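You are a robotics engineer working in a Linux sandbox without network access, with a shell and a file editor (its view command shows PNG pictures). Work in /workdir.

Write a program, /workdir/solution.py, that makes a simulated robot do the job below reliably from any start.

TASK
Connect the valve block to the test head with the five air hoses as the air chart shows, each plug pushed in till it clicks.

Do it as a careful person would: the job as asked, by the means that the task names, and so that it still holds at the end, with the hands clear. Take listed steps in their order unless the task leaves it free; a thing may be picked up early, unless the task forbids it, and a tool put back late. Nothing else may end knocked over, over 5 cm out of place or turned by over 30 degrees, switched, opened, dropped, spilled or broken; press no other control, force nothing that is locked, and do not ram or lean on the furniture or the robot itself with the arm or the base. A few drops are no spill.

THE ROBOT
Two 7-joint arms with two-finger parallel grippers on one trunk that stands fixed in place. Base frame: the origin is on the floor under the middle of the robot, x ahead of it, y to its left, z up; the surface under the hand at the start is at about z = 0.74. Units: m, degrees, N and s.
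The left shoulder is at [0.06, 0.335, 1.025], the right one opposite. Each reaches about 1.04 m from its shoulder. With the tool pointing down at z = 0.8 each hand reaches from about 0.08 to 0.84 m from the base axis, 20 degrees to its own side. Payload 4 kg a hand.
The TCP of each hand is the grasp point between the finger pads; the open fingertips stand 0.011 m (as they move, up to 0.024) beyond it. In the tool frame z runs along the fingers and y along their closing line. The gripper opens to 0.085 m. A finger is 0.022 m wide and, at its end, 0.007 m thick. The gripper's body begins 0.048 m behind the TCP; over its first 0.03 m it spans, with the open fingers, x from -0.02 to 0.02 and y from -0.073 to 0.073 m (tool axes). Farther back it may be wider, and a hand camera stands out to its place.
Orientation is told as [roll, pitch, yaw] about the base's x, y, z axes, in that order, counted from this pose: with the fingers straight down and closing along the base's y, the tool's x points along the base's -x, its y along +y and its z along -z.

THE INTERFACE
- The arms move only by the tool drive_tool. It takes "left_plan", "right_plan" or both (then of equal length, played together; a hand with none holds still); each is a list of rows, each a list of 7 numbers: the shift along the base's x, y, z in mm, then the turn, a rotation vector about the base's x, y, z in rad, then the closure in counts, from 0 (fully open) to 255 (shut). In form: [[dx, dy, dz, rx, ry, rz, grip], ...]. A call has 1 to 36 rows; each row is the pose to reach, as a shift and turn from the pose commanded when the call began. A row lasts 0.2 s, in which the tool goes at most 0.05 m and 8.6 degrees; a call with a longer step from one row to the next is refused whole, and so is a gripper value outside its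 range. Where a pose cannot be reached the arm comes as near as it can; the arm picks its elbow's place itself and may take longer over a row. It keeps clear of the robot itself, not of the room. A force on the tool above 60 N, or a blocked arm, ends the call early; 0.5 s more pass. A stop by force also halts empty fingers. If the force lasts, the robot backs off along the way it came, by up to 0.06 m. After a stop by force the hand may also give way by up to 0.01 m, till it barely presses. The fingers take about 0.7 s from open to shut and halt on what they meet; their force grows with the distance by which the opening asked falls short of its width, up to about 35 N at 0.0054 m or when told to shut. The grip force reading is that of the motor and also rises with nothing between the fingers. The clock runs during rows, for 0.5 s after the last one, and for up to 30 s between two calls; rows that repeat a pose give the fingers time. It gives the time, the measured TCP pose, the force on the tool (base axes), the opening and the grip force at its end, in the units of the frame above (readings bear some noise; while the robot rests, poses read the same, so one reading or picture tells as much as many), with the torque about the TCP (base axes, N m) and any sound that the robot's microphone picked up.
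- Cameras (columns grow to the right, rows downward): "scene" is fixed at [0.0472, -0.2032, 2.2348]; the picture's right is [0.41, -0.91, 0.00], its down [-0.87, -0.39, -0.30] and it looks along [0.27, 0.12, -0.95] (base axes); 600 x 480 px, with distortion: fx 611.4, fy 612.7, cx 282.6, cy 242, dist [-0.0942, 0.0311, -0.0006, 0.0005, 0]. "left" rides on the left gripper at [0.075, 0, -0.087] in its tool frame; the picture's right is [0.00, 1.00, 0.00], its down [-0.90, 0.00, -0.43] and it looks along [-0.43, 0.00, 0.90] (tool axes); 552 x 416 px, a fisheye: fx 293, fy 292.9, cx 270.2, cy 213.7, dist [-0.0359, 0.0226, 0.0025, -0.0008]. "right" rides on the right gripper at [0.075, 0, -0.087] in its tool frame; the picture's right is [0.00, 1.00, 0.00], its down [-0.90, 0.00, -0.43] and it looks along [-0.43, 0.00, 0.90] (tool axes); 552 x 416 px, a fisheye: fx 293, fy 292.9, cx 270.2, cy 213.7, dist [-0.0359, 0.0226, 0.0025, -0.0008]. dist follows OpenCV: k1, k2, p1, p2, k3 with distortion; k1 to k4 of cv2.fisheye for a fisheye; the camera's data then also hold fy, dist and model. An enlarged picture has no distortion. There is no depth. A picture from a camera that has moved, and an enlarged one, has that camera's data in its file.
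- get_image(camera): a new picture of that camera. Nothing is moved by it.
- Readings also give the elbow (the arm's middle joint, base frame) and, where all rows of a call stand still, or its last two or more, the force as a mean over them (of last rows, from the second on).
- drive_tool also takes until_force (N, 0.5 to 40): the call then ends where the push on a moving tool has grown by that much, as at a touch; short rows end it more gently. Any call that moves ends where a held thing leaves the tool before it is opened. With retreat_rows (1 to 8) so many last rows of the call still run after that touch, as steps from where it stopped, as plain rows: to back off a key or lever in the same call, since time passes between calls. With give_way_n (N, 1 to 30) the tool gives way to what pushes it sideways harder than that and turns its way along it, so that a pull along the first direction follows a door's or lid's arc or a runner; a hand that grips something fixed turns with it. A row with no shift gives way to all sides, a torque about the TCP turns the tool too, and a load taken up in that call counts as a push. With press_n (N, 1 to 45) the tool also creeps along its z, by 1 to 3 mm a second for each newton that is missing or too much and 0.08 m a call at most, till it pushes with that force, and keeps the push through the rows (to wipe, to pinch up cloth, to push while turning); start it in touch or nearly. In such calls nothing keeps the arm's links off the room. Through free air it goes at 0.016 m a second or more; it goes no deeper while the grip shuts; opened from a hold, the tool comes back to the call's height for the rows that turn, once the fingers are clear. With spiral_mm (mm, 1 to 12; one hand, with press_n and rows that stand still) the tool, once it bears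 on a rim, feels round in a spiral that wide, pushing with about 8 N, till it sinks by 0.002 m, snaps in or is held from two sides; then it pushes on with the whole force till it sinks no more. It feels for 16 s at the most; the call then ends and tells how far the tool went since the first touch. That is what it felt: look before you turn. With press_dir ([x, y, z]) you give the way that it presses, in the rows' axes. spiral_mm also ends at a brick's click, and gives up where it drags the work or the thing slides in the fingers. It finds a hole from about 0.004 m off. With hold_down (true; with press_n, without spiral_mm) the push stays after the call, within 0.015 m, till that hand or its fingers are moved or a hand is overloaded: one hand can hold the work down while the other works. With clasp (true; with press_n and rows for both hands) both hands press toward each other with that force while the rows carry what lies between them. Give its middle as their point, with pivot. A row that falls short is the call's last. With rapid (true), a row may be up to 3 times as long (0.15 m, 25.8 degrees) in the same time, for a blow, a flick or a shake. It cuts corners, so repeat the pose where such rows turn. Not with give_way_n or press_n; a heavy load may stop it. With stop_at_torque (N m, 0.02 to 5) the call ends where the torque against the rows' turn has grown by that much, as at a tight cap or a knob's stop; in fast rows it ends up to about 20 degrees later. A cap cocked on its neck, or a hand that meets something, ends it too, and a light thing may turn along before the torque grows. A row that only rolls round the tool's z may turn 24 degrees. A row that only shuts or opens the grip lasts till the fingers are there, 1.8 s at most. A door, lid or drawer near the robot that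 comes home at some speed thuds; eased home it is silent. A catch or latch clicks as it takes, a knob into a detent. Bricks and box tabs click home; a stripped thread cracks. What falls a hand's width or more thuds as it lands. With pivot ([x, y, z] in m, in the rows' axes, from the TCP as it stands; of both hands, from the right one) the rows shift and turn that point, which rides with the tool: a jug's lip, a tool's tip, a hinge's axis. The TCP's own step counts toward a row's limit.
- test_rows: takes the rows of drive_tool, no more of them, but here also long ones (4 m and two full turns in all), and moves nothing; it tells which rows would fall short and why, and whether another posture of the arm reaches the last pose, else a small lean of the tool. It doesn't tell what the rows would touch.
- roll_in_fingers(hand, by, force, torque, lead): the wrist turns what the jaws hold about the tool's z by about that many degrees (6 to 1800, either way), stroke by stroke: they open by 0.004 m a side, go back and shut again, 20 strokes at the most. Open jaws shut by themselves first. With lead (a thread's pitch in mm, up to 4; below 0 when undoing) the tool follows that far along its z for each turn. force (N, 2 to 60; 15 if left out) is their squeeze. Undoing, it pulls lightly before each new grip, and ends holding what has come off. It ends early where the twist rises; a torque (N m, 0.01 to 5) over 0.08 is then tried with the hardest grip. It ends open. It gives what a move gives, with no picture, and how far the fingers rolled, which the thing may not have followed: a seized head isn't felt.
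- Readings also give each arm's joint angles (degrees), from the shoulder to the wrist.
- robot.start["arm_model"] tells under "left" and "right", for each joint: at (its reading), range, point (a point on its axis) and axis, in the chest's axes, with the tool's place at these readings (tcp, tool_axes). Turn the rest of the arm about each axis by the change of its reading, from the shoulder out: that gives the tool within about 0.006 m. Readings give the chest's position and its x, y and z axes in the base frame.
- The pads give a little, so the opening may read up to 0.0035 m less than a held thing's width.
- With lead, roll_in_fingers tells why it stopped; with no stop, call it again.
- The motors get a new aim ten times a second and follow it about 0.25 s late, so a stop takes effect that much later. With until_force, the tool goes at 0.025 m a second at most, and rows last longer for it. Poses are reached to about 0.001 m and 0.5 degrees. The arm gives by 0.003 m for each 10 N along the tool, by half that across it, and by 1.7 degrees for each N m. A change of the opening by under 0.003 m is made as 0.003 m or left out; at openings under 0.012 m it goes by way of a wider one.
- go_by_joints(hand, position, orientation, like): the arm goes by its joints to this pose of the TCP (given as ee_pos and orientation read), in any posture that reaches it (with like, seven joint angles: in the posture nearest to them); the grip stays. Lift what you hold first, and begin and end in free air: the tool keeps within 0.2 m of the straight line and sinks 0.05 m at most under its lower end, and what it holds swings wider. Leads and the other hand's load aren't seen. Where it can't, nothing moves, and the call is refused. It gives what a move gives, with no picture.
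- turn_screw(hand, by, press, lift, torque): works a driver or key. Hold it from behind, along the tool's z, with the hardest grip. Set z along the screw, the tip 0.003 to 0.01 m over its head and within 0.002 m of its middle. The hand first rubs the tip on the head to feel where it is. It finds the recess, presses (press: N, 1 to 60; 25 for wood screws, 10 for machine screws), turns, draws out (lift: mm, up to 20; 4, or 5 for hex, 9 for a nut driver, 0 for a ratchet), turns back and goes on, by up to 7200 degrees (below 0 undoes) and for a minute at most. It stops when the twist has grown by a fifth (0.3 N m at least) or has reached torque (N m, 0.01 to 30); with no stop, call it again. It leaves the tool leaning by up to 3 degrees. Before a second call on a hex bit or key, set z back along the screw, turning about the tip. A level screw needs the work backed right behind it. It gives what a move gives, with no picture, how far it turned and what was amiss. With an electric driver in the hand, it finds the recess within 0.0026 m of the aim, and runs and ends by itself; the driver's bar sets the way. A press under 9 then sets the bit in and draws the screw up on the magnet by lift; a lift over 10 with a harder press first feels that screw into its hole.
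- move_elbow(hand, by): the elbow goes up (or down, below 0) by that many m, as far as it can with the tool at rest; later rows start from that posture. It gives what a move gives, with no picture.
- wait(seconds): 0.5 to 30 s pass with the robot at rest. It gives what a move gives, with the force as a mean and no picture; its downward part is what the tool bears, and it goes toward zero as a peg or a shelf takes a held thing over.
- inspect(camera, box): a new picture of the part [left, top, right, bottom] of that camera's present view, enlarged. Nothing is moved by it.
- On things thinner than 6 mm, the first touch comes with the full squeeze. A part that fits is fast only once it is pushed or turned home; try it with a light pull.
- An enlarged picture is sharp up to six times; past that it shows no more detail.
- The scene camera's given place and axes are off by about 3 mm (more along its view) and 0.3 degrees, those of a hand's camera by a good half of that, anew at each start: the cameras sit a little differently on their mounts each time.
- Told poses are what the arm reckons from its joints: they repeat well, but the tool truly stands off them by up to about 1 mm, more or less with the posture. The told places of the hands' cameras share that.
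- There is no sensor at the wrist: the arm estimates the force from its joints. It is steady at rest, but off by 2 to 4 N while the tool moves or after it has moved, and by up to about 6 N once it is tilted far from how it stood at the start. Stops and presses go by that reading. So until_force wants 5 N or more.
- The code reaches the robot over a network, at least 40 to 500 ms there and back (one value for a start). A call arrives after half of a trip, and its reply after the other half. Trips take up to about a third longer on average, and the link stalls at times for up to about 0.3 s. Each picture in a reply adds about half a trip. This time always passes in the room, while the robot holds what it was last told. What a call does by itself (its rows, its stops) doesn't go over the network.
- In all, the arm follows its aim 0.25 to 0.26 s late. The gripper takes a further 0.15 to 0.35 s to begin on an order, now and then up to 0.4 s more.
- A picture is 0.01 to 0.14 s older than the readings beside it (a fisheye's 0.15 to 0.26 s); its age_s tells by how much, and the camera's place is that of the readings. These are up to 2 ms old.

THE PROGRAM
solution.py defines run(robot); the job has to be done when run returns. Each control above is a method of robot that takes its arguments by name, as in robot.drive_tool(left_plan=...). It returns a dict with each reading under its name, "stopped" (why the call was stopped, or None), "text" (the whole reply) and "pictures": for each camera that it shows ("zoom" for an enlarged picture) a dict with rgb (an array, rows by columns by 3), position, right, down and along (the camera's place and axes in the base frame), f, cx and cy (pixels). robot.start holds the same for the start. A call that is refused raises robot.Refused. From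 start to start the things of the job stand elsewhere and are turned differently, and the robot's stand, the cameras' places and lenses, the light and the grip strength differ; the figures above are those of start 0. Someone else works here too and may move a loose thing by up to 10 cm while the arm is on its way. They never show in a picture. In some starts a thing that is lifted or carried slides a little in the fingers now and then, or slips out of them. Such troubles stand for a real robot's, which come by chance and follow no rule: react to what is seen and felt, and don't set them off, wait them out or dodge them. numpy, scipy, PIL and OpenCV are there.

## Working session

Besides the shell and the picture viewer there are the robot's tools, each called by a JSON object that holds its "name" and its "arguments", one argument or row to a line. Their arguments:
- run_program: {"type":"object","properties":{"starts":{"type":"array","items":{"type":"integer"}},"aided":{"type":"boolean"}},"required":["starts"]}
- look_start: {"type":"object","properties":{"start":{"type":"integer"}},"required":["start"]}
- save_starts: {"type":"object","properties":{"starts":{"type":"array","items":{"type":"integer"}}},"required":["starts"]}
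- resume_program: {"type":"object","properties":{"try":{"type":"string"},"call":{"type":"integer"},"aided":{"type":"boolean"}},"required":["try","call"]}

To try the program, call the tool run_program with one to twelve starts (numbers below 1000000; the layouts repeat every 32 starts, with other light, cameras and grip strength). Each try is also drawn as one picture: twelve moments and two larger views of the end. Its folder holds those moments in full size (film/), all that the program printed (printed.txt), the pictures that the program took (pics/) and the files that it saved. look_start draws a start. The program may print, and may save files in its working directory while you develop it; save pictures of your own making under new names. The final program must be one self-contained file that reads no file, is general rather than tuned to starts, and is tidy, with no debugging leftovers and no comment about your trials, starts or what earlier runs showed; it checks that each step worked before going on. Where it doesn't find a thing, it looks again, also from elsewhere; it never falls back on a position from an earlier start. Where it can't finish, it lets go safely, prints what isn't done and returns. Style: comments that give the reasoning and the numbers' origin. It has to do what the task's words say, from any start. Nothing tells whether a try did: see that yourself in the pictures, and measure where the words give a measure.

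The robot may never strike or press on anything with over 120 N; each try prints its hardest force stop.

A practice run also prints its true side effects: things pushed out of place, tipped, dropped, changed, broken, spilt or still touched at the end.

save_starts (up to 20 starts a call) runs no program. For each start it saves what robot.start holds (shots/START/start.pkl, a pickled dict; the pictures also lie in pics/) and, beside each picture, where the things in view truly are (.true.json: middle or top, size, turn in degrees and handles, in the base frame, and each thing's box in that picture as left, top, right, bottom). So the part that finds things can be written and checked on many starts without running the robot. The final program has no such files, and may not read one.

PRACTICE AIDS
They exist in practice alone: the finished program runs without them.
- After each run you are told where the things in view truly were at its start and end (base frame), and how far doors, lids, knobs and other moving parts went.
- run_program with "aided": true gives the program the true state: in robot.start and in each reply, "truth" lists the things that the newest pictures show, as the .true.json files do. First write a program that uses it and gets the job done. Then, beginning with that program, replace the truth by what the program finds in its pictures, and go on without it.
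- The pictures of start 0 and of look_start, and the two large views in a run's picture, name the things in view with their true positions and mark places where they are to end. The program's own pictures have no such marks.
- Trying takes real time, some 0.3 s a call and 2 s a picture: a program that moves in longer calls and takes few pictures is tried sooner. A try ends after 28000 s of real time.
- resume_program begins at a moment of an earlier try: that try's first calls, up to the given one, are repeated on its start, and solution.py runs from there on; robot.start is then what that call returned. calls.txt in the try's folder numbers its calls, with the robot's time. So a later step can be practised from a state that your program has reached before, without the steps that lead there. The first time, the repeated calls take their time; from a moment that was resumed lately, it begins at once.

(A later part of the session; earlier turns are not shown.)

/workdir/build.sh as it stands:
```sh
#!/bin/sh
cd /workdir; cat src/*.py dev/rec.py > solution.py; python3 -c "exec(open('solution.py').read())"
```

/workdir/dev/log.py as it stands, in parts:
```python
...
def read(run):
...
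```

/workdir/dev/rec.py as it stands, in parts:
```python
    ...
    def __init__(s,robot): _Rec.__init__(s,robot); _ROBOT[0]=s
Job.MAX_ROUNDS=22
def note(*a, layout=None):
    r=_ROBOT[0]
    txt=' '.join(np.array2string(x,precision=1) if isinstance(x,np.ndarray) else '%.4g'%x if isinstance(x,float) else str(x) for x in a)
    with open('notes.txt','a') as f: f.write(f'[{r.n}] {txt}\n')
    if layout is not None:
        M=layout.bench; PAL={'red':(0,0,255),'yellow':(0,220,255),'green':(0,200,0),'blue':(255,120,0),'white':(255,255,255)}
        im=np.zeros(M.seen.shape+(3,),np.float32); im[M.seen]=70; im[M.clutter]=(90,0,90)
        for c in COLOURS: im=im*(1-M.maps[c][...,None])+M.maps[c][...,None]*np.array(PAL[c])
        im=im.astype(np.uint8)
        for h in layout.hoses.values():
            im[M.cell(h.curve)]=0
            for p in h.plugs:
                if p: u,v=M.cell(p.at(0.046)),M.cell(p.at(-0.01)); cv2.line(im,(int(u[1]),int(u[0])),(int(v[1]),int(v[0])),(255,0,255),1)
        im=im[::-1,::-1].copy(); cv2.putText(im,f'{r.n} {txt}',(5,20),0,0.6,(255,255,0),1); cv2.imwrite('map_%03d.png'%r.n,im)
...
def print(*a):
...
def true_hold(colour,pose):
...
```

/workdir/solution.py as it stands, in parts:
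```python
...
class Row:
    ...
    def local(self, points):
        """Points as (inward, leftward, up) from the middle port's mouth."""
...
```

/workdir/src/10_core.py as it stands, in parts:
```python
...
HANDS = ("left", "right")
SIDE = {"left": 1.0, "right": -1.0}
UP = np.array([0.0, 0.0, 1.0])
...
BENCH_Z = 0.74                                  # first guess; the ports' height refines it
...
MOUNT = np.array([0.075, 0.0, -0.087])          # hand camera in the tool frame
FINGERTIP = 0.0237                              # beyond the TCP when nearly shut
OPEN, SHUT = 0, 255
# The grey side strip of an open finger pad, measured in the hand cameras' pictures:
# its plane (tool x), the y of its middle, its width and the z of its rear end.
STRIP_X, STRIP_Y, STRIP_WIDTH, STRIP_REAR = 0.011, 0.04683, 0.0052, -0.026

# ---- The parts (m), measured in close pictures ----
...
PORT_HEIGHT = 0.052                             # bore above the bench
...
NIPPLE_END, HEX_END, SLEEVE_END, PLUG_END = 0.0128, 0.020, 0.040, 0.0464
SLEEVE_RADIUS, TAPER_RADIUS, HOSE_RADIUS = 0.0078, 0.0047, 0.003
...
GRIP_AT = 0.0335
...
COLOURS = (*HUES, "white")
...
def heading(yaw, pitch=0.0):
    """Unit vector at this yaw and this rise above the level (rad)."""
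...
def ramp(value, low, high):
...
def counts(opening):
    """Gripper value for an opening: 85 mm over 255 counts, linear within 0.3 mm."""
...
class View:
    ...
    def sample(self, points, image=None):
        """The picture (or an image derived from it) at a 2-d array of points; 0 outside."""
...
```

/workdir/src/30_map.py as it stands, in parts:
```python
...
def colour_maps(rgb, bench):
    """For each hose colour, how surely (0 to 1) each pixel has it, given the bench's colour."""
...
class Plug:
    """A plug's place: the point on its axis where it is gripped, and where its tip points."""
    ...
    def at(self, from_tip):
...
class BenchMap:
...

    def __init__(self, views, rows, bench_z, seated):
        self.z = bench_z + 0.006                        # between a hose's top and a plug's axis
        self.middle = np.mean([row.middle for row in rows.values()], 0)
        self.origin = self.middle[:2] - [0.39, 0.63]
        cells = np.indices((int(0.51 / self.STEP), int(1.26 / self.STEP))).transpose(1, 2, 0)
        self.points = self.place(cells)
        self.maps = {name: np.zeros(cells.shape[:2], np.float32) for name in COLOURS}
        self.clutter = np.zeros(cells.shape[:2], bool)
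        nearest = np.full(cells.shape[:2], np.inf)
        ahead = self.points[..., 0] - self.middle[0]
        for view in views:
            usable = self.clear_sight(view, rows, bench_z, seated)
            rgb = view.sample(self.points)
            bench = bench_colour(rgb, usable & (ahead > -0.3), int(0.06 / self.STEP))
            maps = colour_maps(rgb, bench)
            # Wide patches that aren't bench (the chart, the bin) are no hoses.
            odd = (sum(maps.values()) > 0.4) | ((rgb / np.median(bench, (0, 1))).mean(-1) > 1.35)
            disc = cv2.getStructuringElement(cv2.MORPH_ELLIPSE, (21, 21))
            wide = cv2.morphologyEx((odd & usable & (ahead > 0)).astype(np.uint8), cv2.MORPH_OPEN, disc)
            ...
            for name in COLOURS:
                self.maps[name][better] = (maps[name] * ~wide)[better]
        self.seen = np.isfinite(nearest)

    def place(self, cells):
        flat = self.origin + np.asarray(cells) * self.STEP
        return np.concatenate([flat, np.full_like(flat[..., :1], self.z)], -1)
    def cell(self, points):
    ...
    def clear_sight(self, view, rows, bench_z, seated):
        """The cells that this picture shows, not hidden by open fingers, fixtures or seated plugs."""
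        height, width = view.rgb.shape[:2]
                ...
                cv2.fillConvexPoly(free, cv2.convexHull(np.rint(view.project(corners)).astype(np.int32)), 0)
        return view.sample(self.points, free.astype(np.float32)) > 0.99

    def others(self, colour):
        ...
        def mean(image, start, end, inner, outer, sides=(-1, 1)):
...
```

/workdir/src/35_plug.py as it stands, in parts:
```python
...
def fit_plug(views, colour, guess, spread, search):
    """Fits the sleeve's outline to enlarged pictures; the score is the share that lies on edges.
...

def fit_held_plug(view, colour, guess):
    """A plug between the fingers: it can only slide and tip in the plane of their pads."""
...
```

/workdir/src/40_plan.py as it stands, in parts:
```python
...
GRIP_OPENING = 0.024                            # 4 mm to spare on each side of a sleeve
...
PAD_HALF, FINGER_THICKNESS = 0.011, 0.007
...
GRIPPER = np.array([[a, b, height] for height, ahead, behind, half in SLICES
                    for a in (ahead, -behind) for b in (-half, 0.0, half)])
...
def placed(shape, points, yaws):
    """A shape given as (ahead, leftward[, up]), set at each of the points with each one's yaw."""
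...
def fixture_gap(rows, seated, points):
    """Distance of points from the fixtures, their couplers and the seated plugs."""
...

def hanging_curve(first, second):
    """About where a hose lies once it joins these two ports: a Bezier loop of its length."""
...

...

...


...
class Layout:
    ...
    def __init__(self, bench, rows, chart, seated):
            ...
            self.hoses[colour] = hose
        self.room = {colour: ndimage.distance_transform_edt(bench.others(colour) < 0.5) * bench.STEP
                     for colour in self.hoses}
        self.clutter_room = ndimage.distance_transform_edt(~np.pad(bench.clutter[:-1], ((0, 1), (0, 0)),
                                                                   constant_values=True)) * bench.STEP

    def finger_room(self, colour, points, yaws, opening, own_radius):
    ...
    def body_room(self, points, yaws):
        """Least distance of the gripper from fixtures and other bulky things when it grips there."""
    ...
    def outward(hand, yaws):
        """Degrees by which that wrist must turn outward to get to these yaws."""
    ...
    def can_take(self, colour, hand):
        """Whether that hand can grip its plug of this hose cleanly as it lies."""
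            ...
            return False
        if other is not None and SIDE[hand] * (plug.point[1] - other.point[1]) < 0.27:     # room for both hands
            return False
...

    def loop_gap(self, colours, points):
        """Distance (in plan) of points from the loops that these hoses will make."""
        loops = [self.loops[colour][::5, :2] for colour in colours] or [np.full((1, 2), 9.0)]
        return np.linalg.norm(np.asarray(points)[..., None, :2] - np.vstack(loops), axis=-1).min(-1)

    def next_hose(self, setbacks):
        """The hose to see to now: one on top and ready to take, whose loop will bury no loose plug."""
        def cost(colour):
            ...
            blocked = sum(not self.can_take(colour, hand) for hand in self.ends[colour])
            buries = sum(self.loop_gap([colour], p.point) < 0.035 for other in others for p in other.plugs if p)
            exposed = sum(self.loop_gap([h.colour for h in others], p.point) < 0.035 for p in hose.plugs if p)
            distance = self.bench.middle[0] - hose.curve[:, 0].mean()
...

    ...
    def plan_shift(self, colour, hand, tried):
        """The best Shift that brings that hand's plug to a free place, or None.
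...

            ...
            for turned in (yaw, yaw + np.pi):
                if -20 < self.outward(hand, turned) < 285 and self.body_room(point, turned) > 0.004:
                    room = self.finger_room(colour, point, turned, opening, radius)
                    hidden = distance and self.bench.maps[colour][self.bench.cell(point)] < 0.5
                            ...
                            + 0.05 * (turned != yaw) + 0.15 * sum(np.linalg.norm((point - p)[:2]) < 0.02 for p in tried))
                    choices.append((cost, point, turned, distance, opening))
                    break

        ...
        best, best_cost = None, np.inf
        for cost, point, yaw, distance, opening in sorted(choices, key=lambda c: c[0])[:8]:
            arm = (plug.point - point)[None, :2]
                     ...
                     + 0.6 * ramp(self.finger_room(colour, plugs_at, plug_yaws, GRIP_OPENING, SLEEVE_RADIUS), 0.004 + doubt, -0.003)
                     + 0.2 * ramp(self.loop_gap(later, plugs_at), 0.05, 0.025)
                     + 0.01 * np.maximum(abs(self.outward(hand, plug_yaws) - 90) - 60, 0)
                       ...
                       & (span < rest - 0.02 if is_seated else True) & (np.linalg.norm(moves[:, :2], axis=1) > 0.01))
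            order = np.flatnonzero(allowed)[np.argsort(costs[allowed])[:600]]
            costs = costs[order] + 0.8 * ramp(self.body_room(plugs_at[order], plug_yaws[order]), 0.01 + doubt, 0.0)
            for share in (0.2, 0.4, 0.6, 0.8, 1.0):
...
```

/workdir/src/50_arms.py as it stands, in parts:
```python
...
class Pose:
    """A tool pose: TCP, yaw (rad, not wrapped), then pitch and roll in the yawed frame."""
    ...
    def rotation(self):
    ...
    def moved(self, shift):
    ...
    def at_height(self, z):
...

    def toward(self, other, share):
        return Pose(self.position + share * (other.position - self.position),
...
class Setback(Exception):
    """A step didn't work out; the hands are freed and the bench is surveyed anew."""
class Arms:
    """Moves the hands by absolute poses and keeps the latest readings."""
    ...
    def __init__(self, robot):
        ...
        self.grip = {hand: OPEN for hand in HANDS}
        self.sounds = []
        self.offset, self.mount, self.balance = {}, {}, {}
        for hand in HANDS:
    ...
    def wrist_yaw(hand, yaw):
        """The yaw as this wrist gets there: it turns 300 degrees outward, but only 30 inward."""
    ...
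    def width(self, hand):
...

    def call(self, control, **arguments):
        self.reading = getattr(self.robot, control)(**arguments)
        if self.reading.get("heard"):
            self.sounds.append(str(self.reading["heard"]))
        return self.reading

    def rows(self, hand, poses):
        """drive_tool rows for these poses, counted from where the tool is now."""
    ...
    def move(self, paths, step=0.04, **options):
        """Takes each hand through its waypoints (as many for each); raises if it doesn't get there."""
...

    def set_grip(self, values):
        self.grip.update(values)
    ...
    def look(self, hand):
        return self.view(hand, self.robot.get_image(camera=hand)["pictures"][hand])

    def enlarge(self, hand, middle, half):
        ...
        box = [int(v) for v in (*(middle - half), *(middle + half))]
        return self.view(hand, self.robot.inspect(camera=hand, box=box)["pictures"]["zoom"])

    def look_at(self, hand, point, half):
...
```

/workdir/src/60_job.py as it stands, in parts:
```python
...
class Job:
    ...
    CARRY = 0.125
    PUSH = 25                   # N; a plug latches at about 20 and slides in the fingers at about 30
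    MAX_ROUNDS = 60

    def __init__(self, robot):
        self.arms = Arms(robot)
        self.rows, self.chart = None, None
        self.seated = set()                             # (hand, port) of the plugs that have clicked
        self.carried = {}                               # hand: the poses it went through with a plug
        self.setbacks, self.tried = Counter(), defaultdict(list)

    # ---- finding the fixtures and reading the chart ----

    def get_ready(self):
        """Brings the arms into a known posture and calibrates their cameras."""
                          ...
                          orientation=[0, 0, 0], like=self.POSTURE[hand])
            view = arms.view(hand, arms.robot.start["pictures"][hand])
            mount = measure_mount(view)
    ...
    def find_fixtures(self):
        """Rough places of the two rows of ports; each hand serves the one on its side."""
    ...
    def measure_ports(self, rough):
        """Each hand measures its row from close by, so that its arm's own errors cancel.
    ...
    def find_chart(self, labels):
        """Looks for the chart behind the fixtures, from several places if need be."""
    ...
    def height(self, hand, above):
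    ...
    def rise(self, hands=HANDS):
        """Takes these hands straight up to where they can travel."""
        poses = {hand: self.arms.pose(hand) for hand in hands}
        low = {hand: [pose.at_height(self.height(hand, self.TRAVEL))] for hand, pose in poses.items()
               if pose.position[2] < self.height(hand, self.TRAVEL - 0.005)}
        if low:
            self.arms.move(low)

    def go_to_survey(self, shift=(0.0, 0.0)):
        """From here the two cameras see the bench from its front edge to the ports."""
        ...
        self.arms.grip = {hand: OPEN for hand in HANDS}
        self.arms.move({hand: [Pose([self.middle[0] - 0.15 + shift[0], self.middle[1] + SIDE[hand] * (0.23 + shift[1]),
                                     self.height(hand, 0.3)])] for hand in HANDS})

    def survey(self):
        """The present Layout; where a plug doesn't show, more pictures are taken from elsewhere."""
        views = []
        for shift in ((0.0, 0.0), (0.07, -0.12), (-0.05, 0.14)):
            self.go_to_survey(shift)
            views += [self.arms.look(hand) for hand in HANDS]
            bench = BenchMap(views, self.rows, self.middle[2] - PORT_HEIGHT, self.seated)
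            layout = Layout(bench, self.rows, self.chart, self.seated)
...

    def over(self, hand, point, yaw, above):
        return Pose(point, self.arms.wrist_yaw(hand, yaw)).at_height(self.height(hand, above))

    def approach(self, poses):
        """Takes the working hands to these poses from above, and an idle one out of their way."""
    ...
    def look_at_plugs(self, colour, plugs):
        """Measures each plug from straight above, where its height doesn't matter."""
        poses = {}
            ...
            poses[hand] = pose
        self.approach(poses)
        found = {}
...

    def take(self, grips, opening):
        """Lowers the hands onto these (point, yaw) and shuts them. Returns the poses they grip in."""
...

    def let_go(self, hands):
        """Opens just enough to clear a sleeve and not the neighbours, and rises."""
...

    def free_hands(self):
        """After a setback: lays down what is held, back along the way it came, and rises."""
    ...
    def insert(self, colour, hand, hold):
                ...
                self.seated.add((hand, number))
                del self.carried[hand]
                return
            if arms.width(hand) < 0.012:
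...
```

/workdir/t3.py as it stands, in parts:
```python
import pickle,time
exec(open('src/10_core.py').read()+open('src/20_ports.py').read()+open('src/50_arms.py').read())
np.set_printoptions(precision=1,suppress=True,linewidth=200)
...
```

View /workdir/view/m.png

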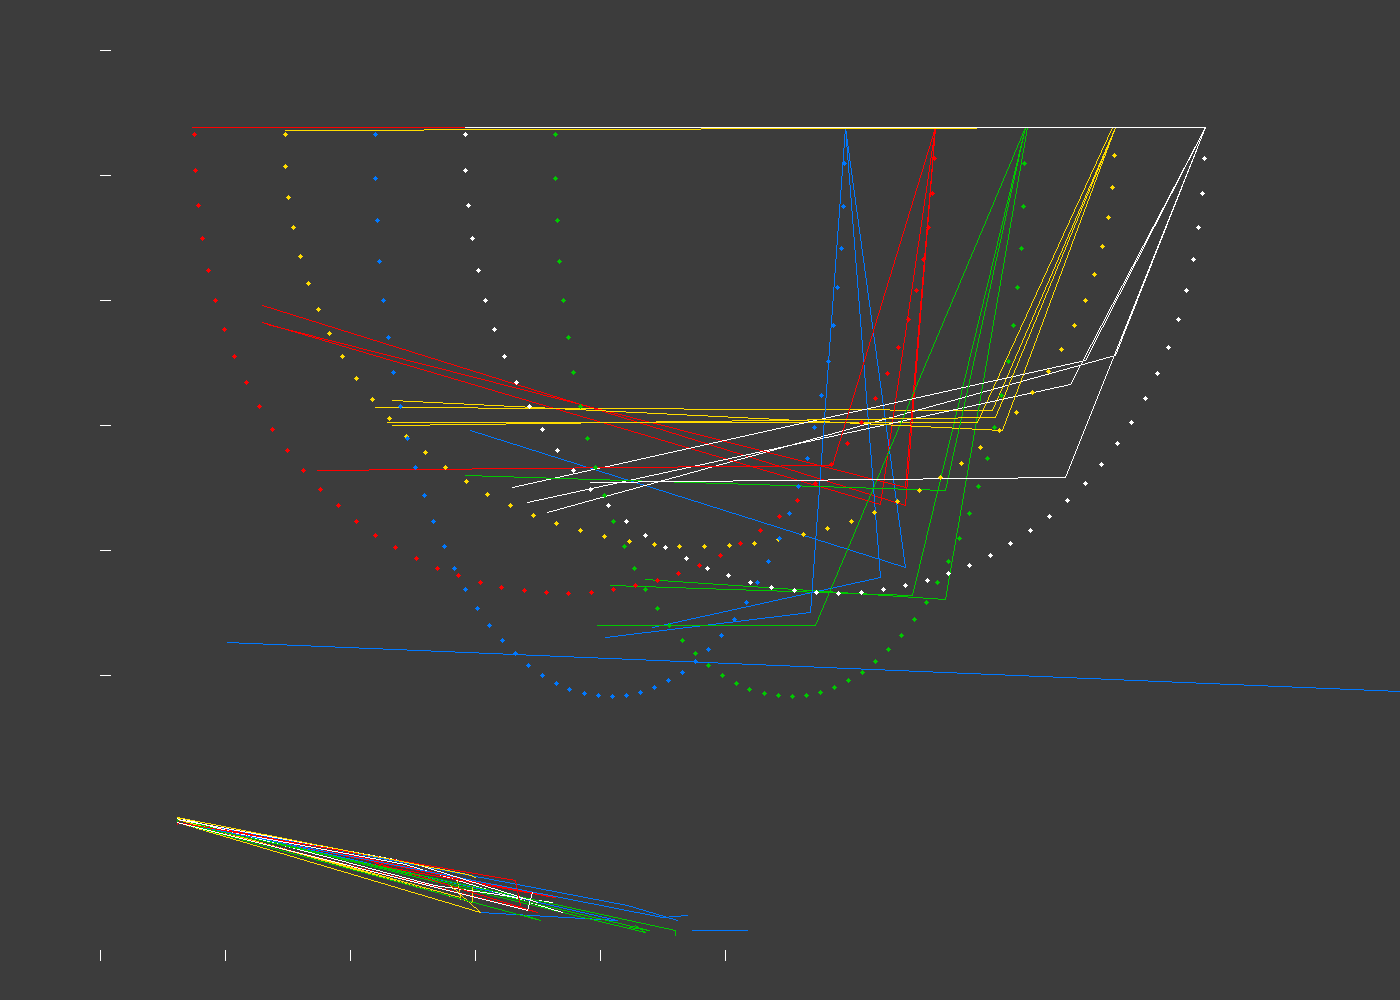

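```bash
cd /workdir && cp -r src src_v1 && python3 - <<'E'
import re
def sub(f,a,b,n=1):
    s=open(f).read(); assert s.count(a)>=1,(f,a); open(f,'w').write(s.replace(a,b) if n==0 else s.replace(a,b,n))
# ---- core
sub('src/10_core.py','''OPEN, SHUT = 0, 255
''','''OPEN, SHUT = 0, 255
SHOULDER = np.array([0.06, 0.335, 1.025])       # the left one
WRIST = 0.31                                    # behind the TCP
NEAREST = 0.242                                 # the folded elbow keeps the wrist 0.234 from the shoulder
''')
# ---- map
sub('src/30_map.py','''    def __init__(self, views, rows, bench_z, seated):''','''    def __init__(self, views, rows, bench_z, seated, connected):''')
sub('src/30_map.py','''        ahead = self.points[..., 0] - self.middle[0]
        for view in views:
            usable = self.clear_sight(view, rows, bench_z, seated)
''','''        ahead = self.points[..., 0] - self.middle[0]
        # Connected hoses slope down from the ports, so they are mapped on such a slope as well.
        slope = self.points + np.interp(-ahead, [0.04, 0.24], [PORT_HEIGHT - 0.006, 0.0])[..., None] * UP
        self.hanging = np.zeros(cells.shape[:2], bool)
        for view in views:
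            free = self.clear_sight(view, rows, bench_z, seated)
            usable = view.sample(self.points, free) > 0.99
''')
sub('src/30_map.py','''                self.maps[name][better] = (maps[name] * ~wide)[better]
''','''                self.maps[name][better] = (maps[name] * ~wide)[better]
            raised = colour_maps(view.sample(slope), bench)
            hanging = sum(raised[name] for name in connected) * (view.sample(slope, free) > 0.99) > 0.5
            self.hanging[better] = (hanging & (abs(slope[..., 1] - self.middle[1]) < 0.28) & (ahead > -0.28))[better]
''')
sub('src/30_map.py','''"""The cells that this picture shows, not hidden by open fingers, fixtures or seated plugs."""''','''"""The pixels that aren't taken by the open fingers, the fixtures or seated plugs."""''')
sub('src/30_map.py','''        return view.sample(self.points, free.astype(np.float32)) > 0.99''','''        return free.astype(np.float32)''')
# ---- plug
s=open('src/35_plug.py').read(); a=s.index('def fit_held_plug')
s=s[:a]+'''def fit_seated_plug(view, colour, guess):
    """A plug in a port: it may stand out by up to its nipple's length, and has 2 degrees of play."""
    search = np.outer(np.arange(-NIPPLE_END, 0.002, 0.001), [*guess.axis, 0.0, 0.0])
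    return fit_plug([view], colour, guess, np.array([0.01, 0.001, 0.0002, 0.04, 0.01]), search)
'''
open('src/35_plug.py','w').write(s)
# ---- plan
f='src/40_plan.py'
sub(f,'''def hanging_curve(first''','''def wrist_room(hand, points, yaws, lean):
    """How far the wrist stays outside the elbow's limit with the fingertips at these points."""
    up = placed(np.array([[0.0, -np.sin(lean), np.cos(lean)]]), np.zeros(3), yaws)[..., 0, :]
    return np.linalg.norm(points + (FINGERTIP + WRIST) * up - SHOULDER * [1, SIDE[hand], 1], axis=-1) - NEAREST


def least_lean(hand, point, yaw):
    """The roll about a plug's axis that lets the hand reach it close to its shoulder; None if none does."""
    leans = np.radians(sorted(range(-13, 14), key=abs))
    return next((lean for lean in leans if wrist_room(hand, point, yaw, lean) > 0), None)


def hanging_curve(first''')
sub(f,'''        self.room = {colour: ndimage.distance_transform_edt(bench.others(colour) < 0.5) * bench.STEP
                     for colour in self.hoses}
        self.clutter_room = ndimage.distance_transform_edt(~np.pad(bench.clutter[:-1], ((0, 1), (0, 0)),
                                                                   constant_values=True)) * bench.STEP
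''','''        loose = [*self.hoses, *self.unseen]
        self.room = {colour: self.distances(bench.hanging | (sum(bench.maps[c] for c in loose if c != colour) > 0.5))
                     for colour in self.hoses}
        self.hanging_room, self.clutter_room = self.distances(bench.hanging), self.distances(bench.clutter)

    def distances(self, taken):
        """Each cell's distance from those that are taken, or from the map's far edge."""
        return ndimage.distance_transform_edt(np.pad(~taken[:-1], ((0, 1), (0, 0)))) * self.bench.STEP
''')
sub(f,'''        if other is not None and SIDE''','''        if least_lean(hand, plug.point * [1, 1, 0] + self.floor * UP, plug.yaw) is None:
            return False
        if other is not None and SIDE''')
sub(f,'''        """Distance (in plan) of points from the loops that these hoses will make."""
        loops = [self.loops[colour][::5, :2] for colour in colours] or [np.full((1, 2), 9.0)]
        return np.linalg.norm(np.asarray(points)[..., None, :2] - np.vstack(loops), axis=-1).min(-1)
''','''        """How far (in plan) points lie outside the loops that these hoses will make; below 0 inside."""
        points, gap = np.asarray(points)[..., :2], np.inf
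        for loop in (self.loops[colour][::4, :2] for colour in colours):
            distances = np.linalg.norm(points[..., None, :] - loop, axis=-1)
            nearest = loop[distances.argmin(-1)]
            gap = np.minimum(gap, np.copysign(distances.min(-1), np.sum((points - nearest) * (nearest - loop.mean(0)), -1)))
        return gap

    def buried_by(self, colour):
        """The loose plugs, as (colour, hand), that this hose's loop would lie on or fence in."""
        return [(other, hand) for other, hose in self.hoses.items() for hand, end in self.ends[other].items()
                if other != colour and hose.plugs[end] and self.loop_gap([colour], hose.plugs[end].point) < 0.035]
''')
sub(f,'''            buries = sum(self.loop_gap([colour], p.point) < 0.035 for other in others for p in other.plugs if p)
''','''            buries = len(self.buried_by(colour))
''')
sub(f,'''                if -20 < self.outward(hand, turned) < 285 and self.body_room(point, turned) > 0.004:
''','''                # Leaning fingers stand too high on one side to get hold of a hose.
                lean = least_lean(hand, point * [1, 1, 0] + self.floor * UP, turned)
                if lean is None or (distance and lean):
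                    continue
                if -20 < self.outward(hand, turned) < 285 and self.body_room(point, turned) > 0.004:
''')
sub(f,'''choices.append((cost, point, turned, distance, opening))''','''choices.append((cost, point, turned, lean, distance, opening))''')
sub(f,'''for cost, point, yaw, distance, opening in sorted(choices, key=lambda c: c[0])[:8]:''','''for cost, point, yaw, lean, distance, opening in sorted(choices, key=lambda c: c[0])[:10]:''')
sub(f,'''+ 0.2 * ramp(self.loop_gap(later, plugs_at), 0.05, 0.025)''','''+ 0.4 * ramp(self.loop_gap(later, plugs_at), 0.045 + doubt, 0.0)
                     + 0.3 * ramp(wrist_room(hand, plugs_at, plug_yaws, 0.0), 0.0, -0.05)''')
sub(f,'''            order = np.flatnonzero(allowed)[np.argsort(costs[allowed])[:600]]
''','''            # Fingers that cross a connected hose drag it along and pull its plug out.
            clearance = min(0.018, self.hanging_room[self.bench.cell(point)] - 0.003)
            for share in np.linspace(0.05, 1.0, 20):
                on_way = point + share * moves[:, :3]
                allowed &= self.hanging_room[self.bench.cell(on_way)] > clearance
                allowed &= wrist_room(hand, on_way, yaw + share * turns, lean) > -0.002
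            order = np.flatnonzero(allowed)[np.argsort(costs[allowed])[:600]]
''')
# ---- arms
f='src/50_arms.py'
sub(f,'''    def toward(self''','''    def backed(self, distance):
        """Drawn back along the fingers."""
        return self.moved(self.rotation.apply(distance * UP))

    def turned(self, angles, pivot):
        """With these changes of yaw, pitch and roll, turned about that point."""
        turn = Pose(pivot, *(self.angles + angles))
        return turn.moved((turn.rotation * self.rotation.inv()).apply(self.position - pivot))

    def toward(self''')
sub(f,'''    def call(self, control, **arguments):
        self.reading = getattr(self.robot, control)(**arguments)
        if self.reading.get("heard"):
            self.sounds.append(str(self.reading["heard"]))
        return self.reading
''','''    def ask(self, control, **arguments):
        try:
            reply = getattr(self.robot, control)(**arguments)
        except self.robot.Refused as refusal:
            raise Setback(f"{control} was refused: {refusal}") from refusal
        self.clicks += str(reply.get("heard")).count("snap")
        return reply

    def call(self, control, **arguments):
        self.reading = self.ask(control, **arguments)
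        return self.reading
''')
sub(f,'''        self.sounds = []
''','''        self.clicks = 0
''')
sub(f,'''self.robot.get_image(camera=hand)''','''self.ask("get_image", camera=hand)''')
sub(f,'''self.robot.inspect(camera=hand, box=box)''','''self.ask("inspect", camera=hand, box=box)''')
sub(f,'''    def set_grip(self''','''    def relax(self, hand):
        """Gives way until the hand no longer presses, so that it stands where it is told to."""
        for _ in range(4):
            force = np.array(self.reading[hand + "_force"])
            if np.linalg.norm(force) < 6:               # readings are off by up to 4 N
                break
            # Pressing level, the arm stands off its aim by about half a millimetre per newton.
            self.call("drive_tool", **{hand + "_plan": [[*(0.5 * force).tolist(), 0, 0, 0, self.grip[hand]]] * 2})

    def set_grip(self''')
E
python3 - <<'E'
s=open('/workdir/src/60_job.py').read()
def cut(a,b,new):
    global s
    i=s.index(a); j=s.index(b,i) if b else len(s); s=s[:i]+new+s[j:]
cut('    PUSH = 25','    # ---- finding','''    MAX_ROUNDS = 60

    def __init__(self, robot):
        self.arms = Arms(robot)
        self.rows, self.chart = None, None
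        self.seated = set()                             # (hand, port) of the plugs that have clicked
        self.checked = False                            # whether all ten were then seen to be home
        self.carried = {}                               # hand: the poses it went through with a plug
        self.setbacks, self.cleared, self.tried = Counter(), Counter(), defaultdict(list)

''')
cut('    def get_ready(self):','            view = arms.view(hand, arms.robot.start','''    def unwind(self):
        """Brings an arm that has wound itself up back into the known posture, well above the work."""
        arms = self.arms
        for hand in HANDS:
            if np.abs(np.subtract(arms.reading[hand + "_joint angles"], self.POSTURE[hand])).max() > 70:
                homes = {side: Pose([0.42, SIDE[side] * 0.24 - 0.06, 1.14]) for side in HANDS}
                arms.move({side: [home] for side, home in homes.items()})
                arms.call("go_by_joints", hand=hand, position=homes[hand].position.tolist(),
                          orientation=[0, 0, 0], like=self.POSTURE[hand])

    def calibrate(self):
        """Measures where each hand's camera truly sits, and its colour cast."""
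        arms = self.arms
        for hand in HANDS:
''')
s=s.replace('''    def go_to_survey(self, shift=(0.0, 0.0)):''','''    def go_to_survey(self, shift=(0.0, 0.0)):''')
s=s.replace('''        views = []
        for shift in ((0.0, 0.0), (0.07''','''        views = []
        connected = [colour for colour in COLOURS if colour not in dict(self.missing())]
        for shift in ((0.0, 0.0), (0.07''')
s=s.replace("self.middle[2] - PORT_HEIGHT, self.seated)","self.middle[2] - PORT_HEIGHT, self.seated, connected)")
cut('    def over(self','    def approach','''    def grip_pose(self, hand, point, yaw, opening):
        """The pose that grips what lies at this point, with the fingertips just off the bench."""
        foot = point * [1, 1, 0] + self.height(hand, 0.0) * UP
        lean = least_lean(hand, foot, yaw) or 0.0
        # A hose is so thin that the fingertips must all but touch the bench.
        gap = max(0.0015 if opening == GRIP_OPENING else 0.0002, (opening / 2 + FINGER_THICKNESS) * abs(lean))
        axis = Pose(foot + SLEEVE_RADIUS * UP, self.arms.wrist_yaw(hand, yaw), 0.0, lean)
        return axis.backed(FINGERTIP + gap - SLEEVE_RADIUS)

''')
cut('''        """Measures each plug from straight above''','''        self.approach(poses)''','''        """Measures each plug from where the hand will come, so that its height doesn't matter."""
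        poses = {}
        for hand, plug in plugs.items():
            pose = self.grip_pose(hand, plug.point, plug.yaw, GRIP_OPENING).backed(0.125).moved(MOUNT[0] * plug.axis)
            while fixture_gap(self.rows, self.seated, placed(GRIPPER, pose.position - FINGERTIP * UP, plug.yaw)).min() < 0.012:
                pose = pose.backed(0.02)
            poses[hand] = pose
''')
cut('    def take(self','    def let_go','''    def take(self, poses, opening):
        """Lowers the hands into these poses and shuts them. Returns the poses they grip in."""
        arms, on_plug = self.arms, opening == GRIP_OPENING
        arms.grip.update({hand: counts(opening) for hand in poses})
        paths = {}
        for hand, pose in poses.items():
            above = pose.backed(self.height(hand, self.TRAVEL) - pose.position[2])
            paths[hand] = [above.at_height(max(arms.pose(hand).position[2], above.position[2])), above, pose.backed(0.025)]
        arms.move(paths, step=0.025)
        for hand, pose in poses.items():
            try:
                arms.move({hand: [pose]}, step=0.005, until_force=10)
            except Setback:
                # A finger that stands on a neighbouring hose still reaches below a plug's middle.
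                if arms.pose(hand).position[2] - pose.position[2] > (0.0045 if on_plug else 0.002):
                    raise
        arms.set_grip({hand: SHUT for hand in poses})
        low, high = (0.0135, 0.0172) if on_plug else (0.0015, 0.008)
        for hand in poses:
            if not low < arms.width(hand) < high:
                raise Setback(f"the {hand} fingers shut on {1000 * arms.width(hand):.1f} mm")
        return {hand: arms.pose(hand) for hand in poses}

''')
cut('    def free_hands',None,'''    def carry(self, paths):
        """Moves what is held, gently enough to stop before a caught hose unlatches a plug (11 N)."""
        try:
            self.arms.move(paths, step=0.02, until_force=8)
        except Setback:
            for hand, path in paths.items():
                now = self.arms.pose(hand).position
                self.carried[hand] += path[:int(np.argmin([np.linalg.norm(p.position - now) for p in path]))]
            raise
        for hand, path in paths.items():
            self.carried[hand] += path

    def free_hands(self):
        """After a setback: lays down what is held, back along the way it came, and rises."""
        held = {hand: path[::-1] for hand, path in self.carried.items() if self.arms.width(hand) > 0.0015}
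        try:
            if len(held) < 2:
                self.let_go([hand for hand in HANDS if hand not in held])
            if held:
                legs = max(len(path) for path in held.values())
                self.arms.move({hand: path[:1] * (legs - len(path)) + path for hand, path in held.items()},
                               step=0.02, until_force=12)
        finally:
            if held:
                self.let_go(list(held))

    # ---- moving a plug aside, and connecting a hose ----

    def shift(self, colour, plan):
        """Moves a plug to a place where it can be gripped cleanly."""
        hand = plan.hand
        self.tried[colour].append(plan.point)
        pose = self.grip_pose(hand, plan.point, plan.yaw, plan.opening)
        self.approach({hand: pose.backed(0.125)})
        start = self.take({hand: pose}, plan.opening)[hand]
        goal = Pose(start.position + plan.move, *(start.angles + [plan.turn, 0, 0]))
        # It is laid down from a hose's thickness up, in case another one lies there.
        self.carried[hand] = [start.moved(0.004 * UP)]
        self.carry({hand: [start.moved(0.02 * UP), goal.moved(0.02 * UP)]})
        self.carried[hand] = []
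        self.arms.move({hand: [goal.moved(0.005 * UP)]}, until_force=8)
        self.let_go([hand])

    def connect(self, colour, plugs):
        """Picks up the hose's loose plugs, one in each hand, and plugs them in."""
        plugs = self.look_at_plugs(colour, plugs)
        starts = self.take({hand: self.grip_pose(hand, plug.point, plug.yaw, GRIP_OPENING)
                            for hand, plug in plugs.items()}, GRIP_OPENING)
        ports = {hand: self.port(colour, hand) for hand in HANDS}
        paths, holds = {}, {}
        for hand, start in starts.items():
            row = self.rows[hand]
            holds[hand] = Plug([0, 0, self.height(hand, SLEEVE_RADIUS) - start.position[2]], 0.0)
            ready = Pose(ports[hand] - 0.075 * row.inward, row.yaw).at_height(self.height(hand, self.CARRY))
            if hand == "right":                         # it waits its turn clear of the left hand
                ready.position[1] = min(ready.position[1], ports["left"][1] - 0.185)
            # Lift with slack and draw the hose out from under seated plugs while it is still low.
            # Then turn the plug ahead of bringing it in, so that the hose bows out in one clean loop.
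            lifted = start.moved(0.03 * UP - 0.01 * heading(start.angles[0]))
            drawn = Pose(lifted.toward(ready, 0.1).position, *lifted.toward(ready, 0.2).angles)
            bent = Pose(lifted.toward(ready, 0.3).position, *lifted.toward(ready, 0.55).angles)
            bent = bent.at_height(ready.position[2])
            for pose in (drawn, bent):
                pose.position[0] = min(pose.position[0], ready.position[0] - 0.02)
            self.carried[hand] = [start.moved(0.004 * UP)]
            paths[hand] = [lifted, drawn, bent, ready]
        self.carry(paths)
        for hand in starts:
            self.insert(colour, hand, holds[hand])
            self.let_go([hand])
            if self.carried:
                self.arms.move({hand: [self.arms.pose(hand).moved([-0.02, 0.08 * SIDE[hand], 0.03])]})

    def port(self, colour, hand):
        return self.rows[hand].ports[self.chart[colour][hand]]

    def insert(self, colour, hand, hold):
        """Pushes the held plug home. 'hold' is its place from the TCP with the tool upright at yaw 0."""
        arms, row, port = self.arms, self.rows[hand], self.port(colour, hand)
        # A plug latches at about 20 N and begins to slide in the fingers at about 30.
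        for force in (25, 28, 30):
            # The push will tip the tool forward by 1.7 degrees; the hose's weight tips the plug back.
            stand_off = Pose(port - 0.015 * row.inward, row.yaw, np.radians(-0.7))
            stand_off = stand_off.moved(-stand_off.rotation.apply(hold.at(0.0)))
            arms.move({hand: [stand_off.at_height(max(arms.pose(hand).position[2], stand_off.position[2])), stand_off]},
                      step=0.025)
            hold = self.measure_hold(colour, hand, hold)
            if self.push_home(colour, hand, hold, force):
                return
            arms.move({hand: [arms.pose(hand).moved(-0.02 * row.inward)]}, step=0.01)
        raise Setback(f"the {colour} plug didn't click in")

    def push_home(self, colour, hand, hold, force):
        """Feels for the bore and pushes until the latch clicks; tells whether it did."""
        arms, row, port = self.arms, self.rows[hand], self.port(colour, hand)
        clicks = arms.clicks

        def tip():
            pose = arms.pose(hand)
            return pose.position + pose.rotation.apply(hold.at(0.0))

        def press():
            arms.call("drive_tool", **{hand + "_plan": [[0, 0, 0, 0, 0, 0, SHUT]] * 3}, press_n=force, spiral_mm=6,
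                      press_dir=row.inward.tolist(), pivot=(tip() - arms.pose(hand).position).tolist())
            note("press", colour, hand, 1000 * row.local(tip() - port + row.middle), np.degrees(arms.pose(hand).angles), arms.clicks - clicks, str(arms.reading["stopped"])[29:60], true_hold(colour, arms.pose(hand)))
            arms.relax(hand)

        press()
        # A nipple that is cocked by over 2 degrees jams half way in, at about 3.5 degrees. Each
        # turn (yaw, pitch) undoes one way of that, and the 1.7 degrees that the push adds. A plug
        # that tips up in the fingers has made the hand go down to find the bore.
        turns = [(0.0, -5.0), (0.0, 1.8)][::1 if tip()[2] > port[2] - 0.0015 else -1] + [(3.0, -1.7), (-6.0, -1.7)]
        for turn in turns:
            depth = (tip() - port) @ row.inward
            if arms.clicks > clicks or depth < 0.003 or arms.width(hand) < 0.012:
                break
            arms.move({hand: [arms.pose(hand).turned(np.radians([*turn, 0.0]), tip() - depth / 2 * row.inward)]})
            press()
        if arms.clicks > clicks:
            self.seated.add((hand, self.chart[colour][hand]))
            self.carried.pop(hand, None)
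        return arms.clicks > clicks

    def measure_hold(self, colour, hand, hold):
        pose = self.arms.pose(hand)
        if self.arms.width(hand) < 0.012:
            raise Setback(f"the {colour} plug slipped out of the {hand} hand")
        guess = Plug(pose.position + pose.rotation.apply(hold.point), pose.angles[0], hold.pitch - pose.angles[1])
        self.arms.look_at(hand, guess.at(0.025), 75)
        note("hold", colour, hand, hold.point * 1000, true_hold(colour, pose))
        return hold

    # ---- checking ----

    def check_seats(self):
        """Looks at all ten plugs, since a tug on a hose can unlatch one without a sound.

        One that stands out is pushed home again; one that has gone counts as loose.
        """
        arms = self.arms
        unsure, proud = [(colour, hand) for colour in COLOURS for hand in HANDS], []
        for back, aside in ((0.01, 0.0), (0.03, 0.04), (0.03, -0.04)):
            arms.grip = {hand: OPEN for hand in HANDS}
            self.approach({hand: Pose(row.middle - back * row.inward + aside * row.leftward, row.yaw)
                           .at_height(self.height(hand, self.TRAVEL)) for hand, row in self.rows.items()})
            for colour, hand in list(unsure):
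                row = self.rows[hand]
                home = Plug(self.port(colour, hand) - (GRIP_AT - NIPPLE_END) * row.inward, row.yaw)
                plug = fit_seated_plug(arms.look_at(hand, home.at(0.03), 50), colour, home)
                note("seat", colour, hand, 1000 * (plug.point - home.point), plug.score)
                if plug.score > 0.5:
                    unsure.remove((colour, hand))
                    if (home.point - plug.point) @ row.inward > 0.002:
                        proud.append((colour, hand, plug))
            if not unsure:
                break
        self.seated -= {(hand, self.chart[colour][hand]) for colour, hand in unsure}
        self.checked = not unsure and not proud
        for colour, hand, plug in proud:
            hold = Plug([0, 0, -0.0175], 0.0)
            pose = Pose(plug.point - hold.point, self.rows[hand].yaw)
            self.approach({hand: pose.at_height(self.height(hand, self.TRAVEL))})
            self.take({hand: pose}, GRIP_OPENING)
            self.push_home(colour, hand, hold, 28)
            self.let_go([hand])

    # ---- the whole ----

    def missing(self):
        return [(colour, hand) for colour, ports in self.chart.items() for hand in HANDS
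                if (hand, ports[hand]) not in self.seated]

    def work_round(self):
        """Surveys the bench, then connects a hose or first moves a plug out of harm's way."""
        layout = self.survey()
        if not layout.hoses:
            raise Setback(f"no {layout.unseen[0]} hose is to be seen")
        colour = layout.next_hose(self.setbacks)
        ends = layout.ends[colour]
        blocked = [hand for hand in ends if not layout.can_take(colour, hand)]
        note("round", colour, "blocked", blocked, "buries", layout.buried_by(colour), layout=layout)
        if not blocked:
            for other, hand in layout.buried_by(colour):
                self.cleared[other, hand] += 1
                plan = layout.plan_shift(other, hand, self.tried[other]) if self.cleared[other, hand] <= 2 else None
                note("clear", other, plan)
                if plan and plan.cost < 0.7:
                    return self.shift(other, plan)
            self.setbacks[colour] += 1
            return self.connect(colour, {hand: layout.hoses[colour].plugs[end] for hand, end in ends.items()})
        self.setbacks[colour] += 0.5
        # A plug that nothing can get at is drawn out by moving the other end.
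        for hands in (blocked, [hand for hand in ends if hand not in blocked]):
            plans = [plan for hand in hands for plan in [layout.plan_shift(colour, hand, self.tried[colour])] if plan]
            if plans:
                note("shift", min(plans, key=lambda plan: plan.cost))
                return self.shift(colour, min(plans, key=lambda plan: plan.cost))
        self.setbacks[colour] += 4
        raise Setback(f"the {colour} hose can't be gripped anywhere")

    def do(self):
        """Works in rounds; each begins with free hands and a fresh look."""
        tidy = True
        for _ in range(self.MAX_ROUNDS):
            try:
                if not tidy:
                    self.free_hands()
                    tidy = True
                self.unwind()
                if not self.chart:
                    self.calibrate()
                    self.find_chart(self.measure_ports(self.find_fixtures()))
                elif self.missing():
                    self.work_round()
                elif not self.checked:
                    self.check_seats()
                else:
                    break
            except Setback as trouble:
                print("Trying again:", trouble)
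                tidy = False
        try:
            if not tidy:
                self.free_hands()
            if self.rows:
                self.go_to_survey()
        except Setback as trouble:
            print("The hands could not be drawn clear:", trouble)


def run(robot):
    job = Job(robot)
    job.do()
    if job.checked:
        print("All five hoses are connected as the chart shows.")
    elif not job.chart:
        print("Not done: the ports and the chart could not be made out; no hose is connected.")
    elif job.missing():
        print("Not done:", ", ".join(f"the {colour} hose's {hand} plug" for colour, hand in job.missing()))
    else:
        print("Not done: all plugs clicked, but not all were then seen to be home.")
''')
s=s.replace('''        poses = {hand: self.arms.pose(hand) for hand in hands}
        low = {hand: [pose.at_height(self.height(hand, self.TRAVEL))] for hand, pose in poses.items()
               if pose.position[2] < self.height(hand, self.TRAVEL - 0.005)}
''','''        poses = {hand: self.arms.pose(hand) for hand in hands}
        low = {hand: [pose.at_height(self.height(hand, self.TRAVEL))] for hand, pose in poses.items()
               if pose.position[2] < self.height(hand, self.TRAVEL - 0.005)}
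''')
s=s.replace('''        self.rows, self.chart = None, None
''','''        self.rows, self.middle, self.chart = None, None, None
        self.floor = {hand: BENCH_Z for hand in HANDS}  # as each arm reckons it
''')
open('/workdir/src/60_job.py','w').write(s)
s=open('/workdir/dev/rec.py').read()
s=s.replace("Job.MAX_ROUNDS=22","Job.MAX_ROUNDS=26")
s=s.replace("else '%.4g'%x if isinstance(x,float) else str(x) for x in a)","else '%.4g'%x if isinstance(x,float) else '%s c%.2f at %s yaw %.0f by %s turn %.0f o%.0f'%(x.hand,x.cost,x.point[:2].round(3),np.degrees(x.yaw),x.move[:2].round(3),np.degrees(x.turn),1000*x.opening) if isinstance(x,Shift) else str(x) for x in a)")
s=s.replace("        im=im.astype(np.uint8)\n","        im=im.astype(np.uint8); im[M.hanging&(im.max(-1)<100)]=(110,110,30)\n")
open('/workdir/dev/rec.py','w').write(s)
E
sed -n 10,50p src/60_job.py; ./build.sh; python3 -c "exec(open('solution.py').read())"
```

```text
    MAX_ROUNDS = 60

    def __init__(self, robot):
        self.arms = Arms(robot)
        self.rows, self.middle, self.chart = None, None, None
        self.floor = {hand: BENCH_Z for hand in HANDS}  # as each arm reckons it
        self.seated = set()                             # (hand, port) of the plugs that have clicked
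        self.checked = False                            # whether all ten were then seen to be home
        self.carried = {}                               # hand: the poses it went through with a plug
        self.setbacks, self.cleared, self.tried = Counter(), Counter(), defaultdict(list)

    # ---- finding the fixtures and reading the chart ----

    def unwind(self):
        """Brings an arm that has wound itself up back into the known posture, well above the work."""
        arms = self.arms
        for hand in HANDS:
            if np.abs(np.subtract(arms.reading[hand + "_joint angles"], self.POSTURE[hand])).max() > 70:
                homes = {side: Pose([0.42, SIDE[side] * 0.24 - 0.06, 1.14]) for side in HANDS}
                arms.move({side: [home] for side, home in homes.items()})
                arms.call("go_by_joints", hand=hand, position=homes[hand].position.tolist(),
                          orientation=[0, 0, 0], like=self.POSTURE[hand])

    def calibrate(self):
        """Measures where each hand's camera truly sits, and its colour cast."""
        arms = self.arms
        for hand in HANDS:
            view = arms.view(hand, arms.robot.start["pictures"][hand])
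            mount = measure_mount(view)
            if mount is None:
                mount = measure_mount(arms.look(hand))
            arms.mount[hand] = MOUNT if mount is None else mount
            tint = np.median(view.rgb[60:200, 150:400], (0, 1))     # mostly bench, above the fingers
            arms.balance[hand] = tint / tint.mean()

    def find_fixtures(self):
        """Rough places of the two rows of ports; each hand serves the one on its side."""
        found = []
        for x, spread, pitch in ((0.44, 0.17, -15), (0.5, 0.25, -20), (0.36, 0.12, -25), (0.56, 0.33, -10)):
            self.arms.move({hand: [Pose([x, SIDE[hand] * spread - 0.06, 1.1], 0, np.radians(pitch))] for hand in HANDS})
            found += [f for hand in HANDS for f in find_rows(self.arms.look(hand)) if f[0] > 0.15]
```

```bash
cd /workdir && python3 - <<'E'
def sub(f,a,b):
    s=open(f).read(); assert s.count(a)==1,(f,a,s.count(a)); open(f,'w').write(s.replace(a,b))
f='src/60_job.py'
sub(f,'''        """Brings an arm that has wound itself up back into the known posture, well above the work."""
        arms = self.arms
        for hand in HANDS:
            if np.abs(np.subtract(arms.reading[hand + "_joint angles"], self.POSTURE[hand])).max() > 70:
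                homes = {side: Pose([0.42, SIDE[side] * 0.24 - 0.06, 1.14]) for side in HANDS}
                arms.move({side: [home] for side, home in homes.items()})
                arms.call("go_by_joints", hand=hand, position=homes[hand].position.tolist(),
                          orientation=[0, 0, 0], like=self.POSTURE[hand])
''','''        """Brings an arm that has wound itself up back into the known posture, well above the work."""
        arms = self.arms
        wound = [hand for hand in HANDS
                 if np.abs(np.subtract(arms.reading[hand + "_joint angles"], self.POSTURE[hand])).max() > 70]
        homes = {hand: Pose([0.42, SIDE[hand] * 0.24 - 0.06, 1.14]) for hand in HANDS}
        for hand in wound:
            note("unwind", hand, arms.reading[hand + "_joint angles"])
            arms.move({side: [home] for side, home in homes.items()})
            arms.call("go_by_joints", hand=hand, position=homes[hand].position.tolist(),
                      orientation=[0, 0, 0], like=self.POSTURE[hand])
        return bool(wound)
''')
sub(f,'''        self.arms.move({hand: [Pose([self.middle[0] - 0.15 + shift[0], self.middle[1] + SIDE[hand] * (0.23 + shift[1]),
                                     self.height(hand, 0.3)])] for hand in HANDS})
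''','''        paths = {hand: [Pose([self.middle[0] - 0.15 + shift[0], self.middle[1] + SIDE[hand] * (0.23 + shift[1]),
                              self.height(hand, 0.3)])] for hand in HANDS}
        self.arms.move(paths)
        if self.unwind():
            self.arms.move(paths)
''')
sub(f,'''                self.unwind()
                if not self.chart:
                    self.calibrate()
''','''                if not self.chart:
                    self.rise()
                    self.unwind()
                    self.calibrate()
''')
sub(f,'''        self.carried[hand] = []
''','''        del self.carried[hand]
''')
sub(f,'''            if self.carried:
                self.arms.move({hand: [self.arms.pose(hand).moved([-0.02, 0.08 * SIDE[hand], 0.03])]})
''','''            for path in self.carried.values():
                # Should the second plug have to be laid down again, it is now on a tether.
                for pose in path:
                    pose.position[1] = np.clip(pose.position[1], *(ports[hand][1] + np.array([-0.42, 0.42])))
                self.arms.move({hand: [self.arms.pose(hand).moved([-0.02, 0.08 * SIDE[hand], 0.03])]})
''')
E
./build.sh; python3 -c "exec(open('solution.py').read())"
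```

```text
(no output)
```

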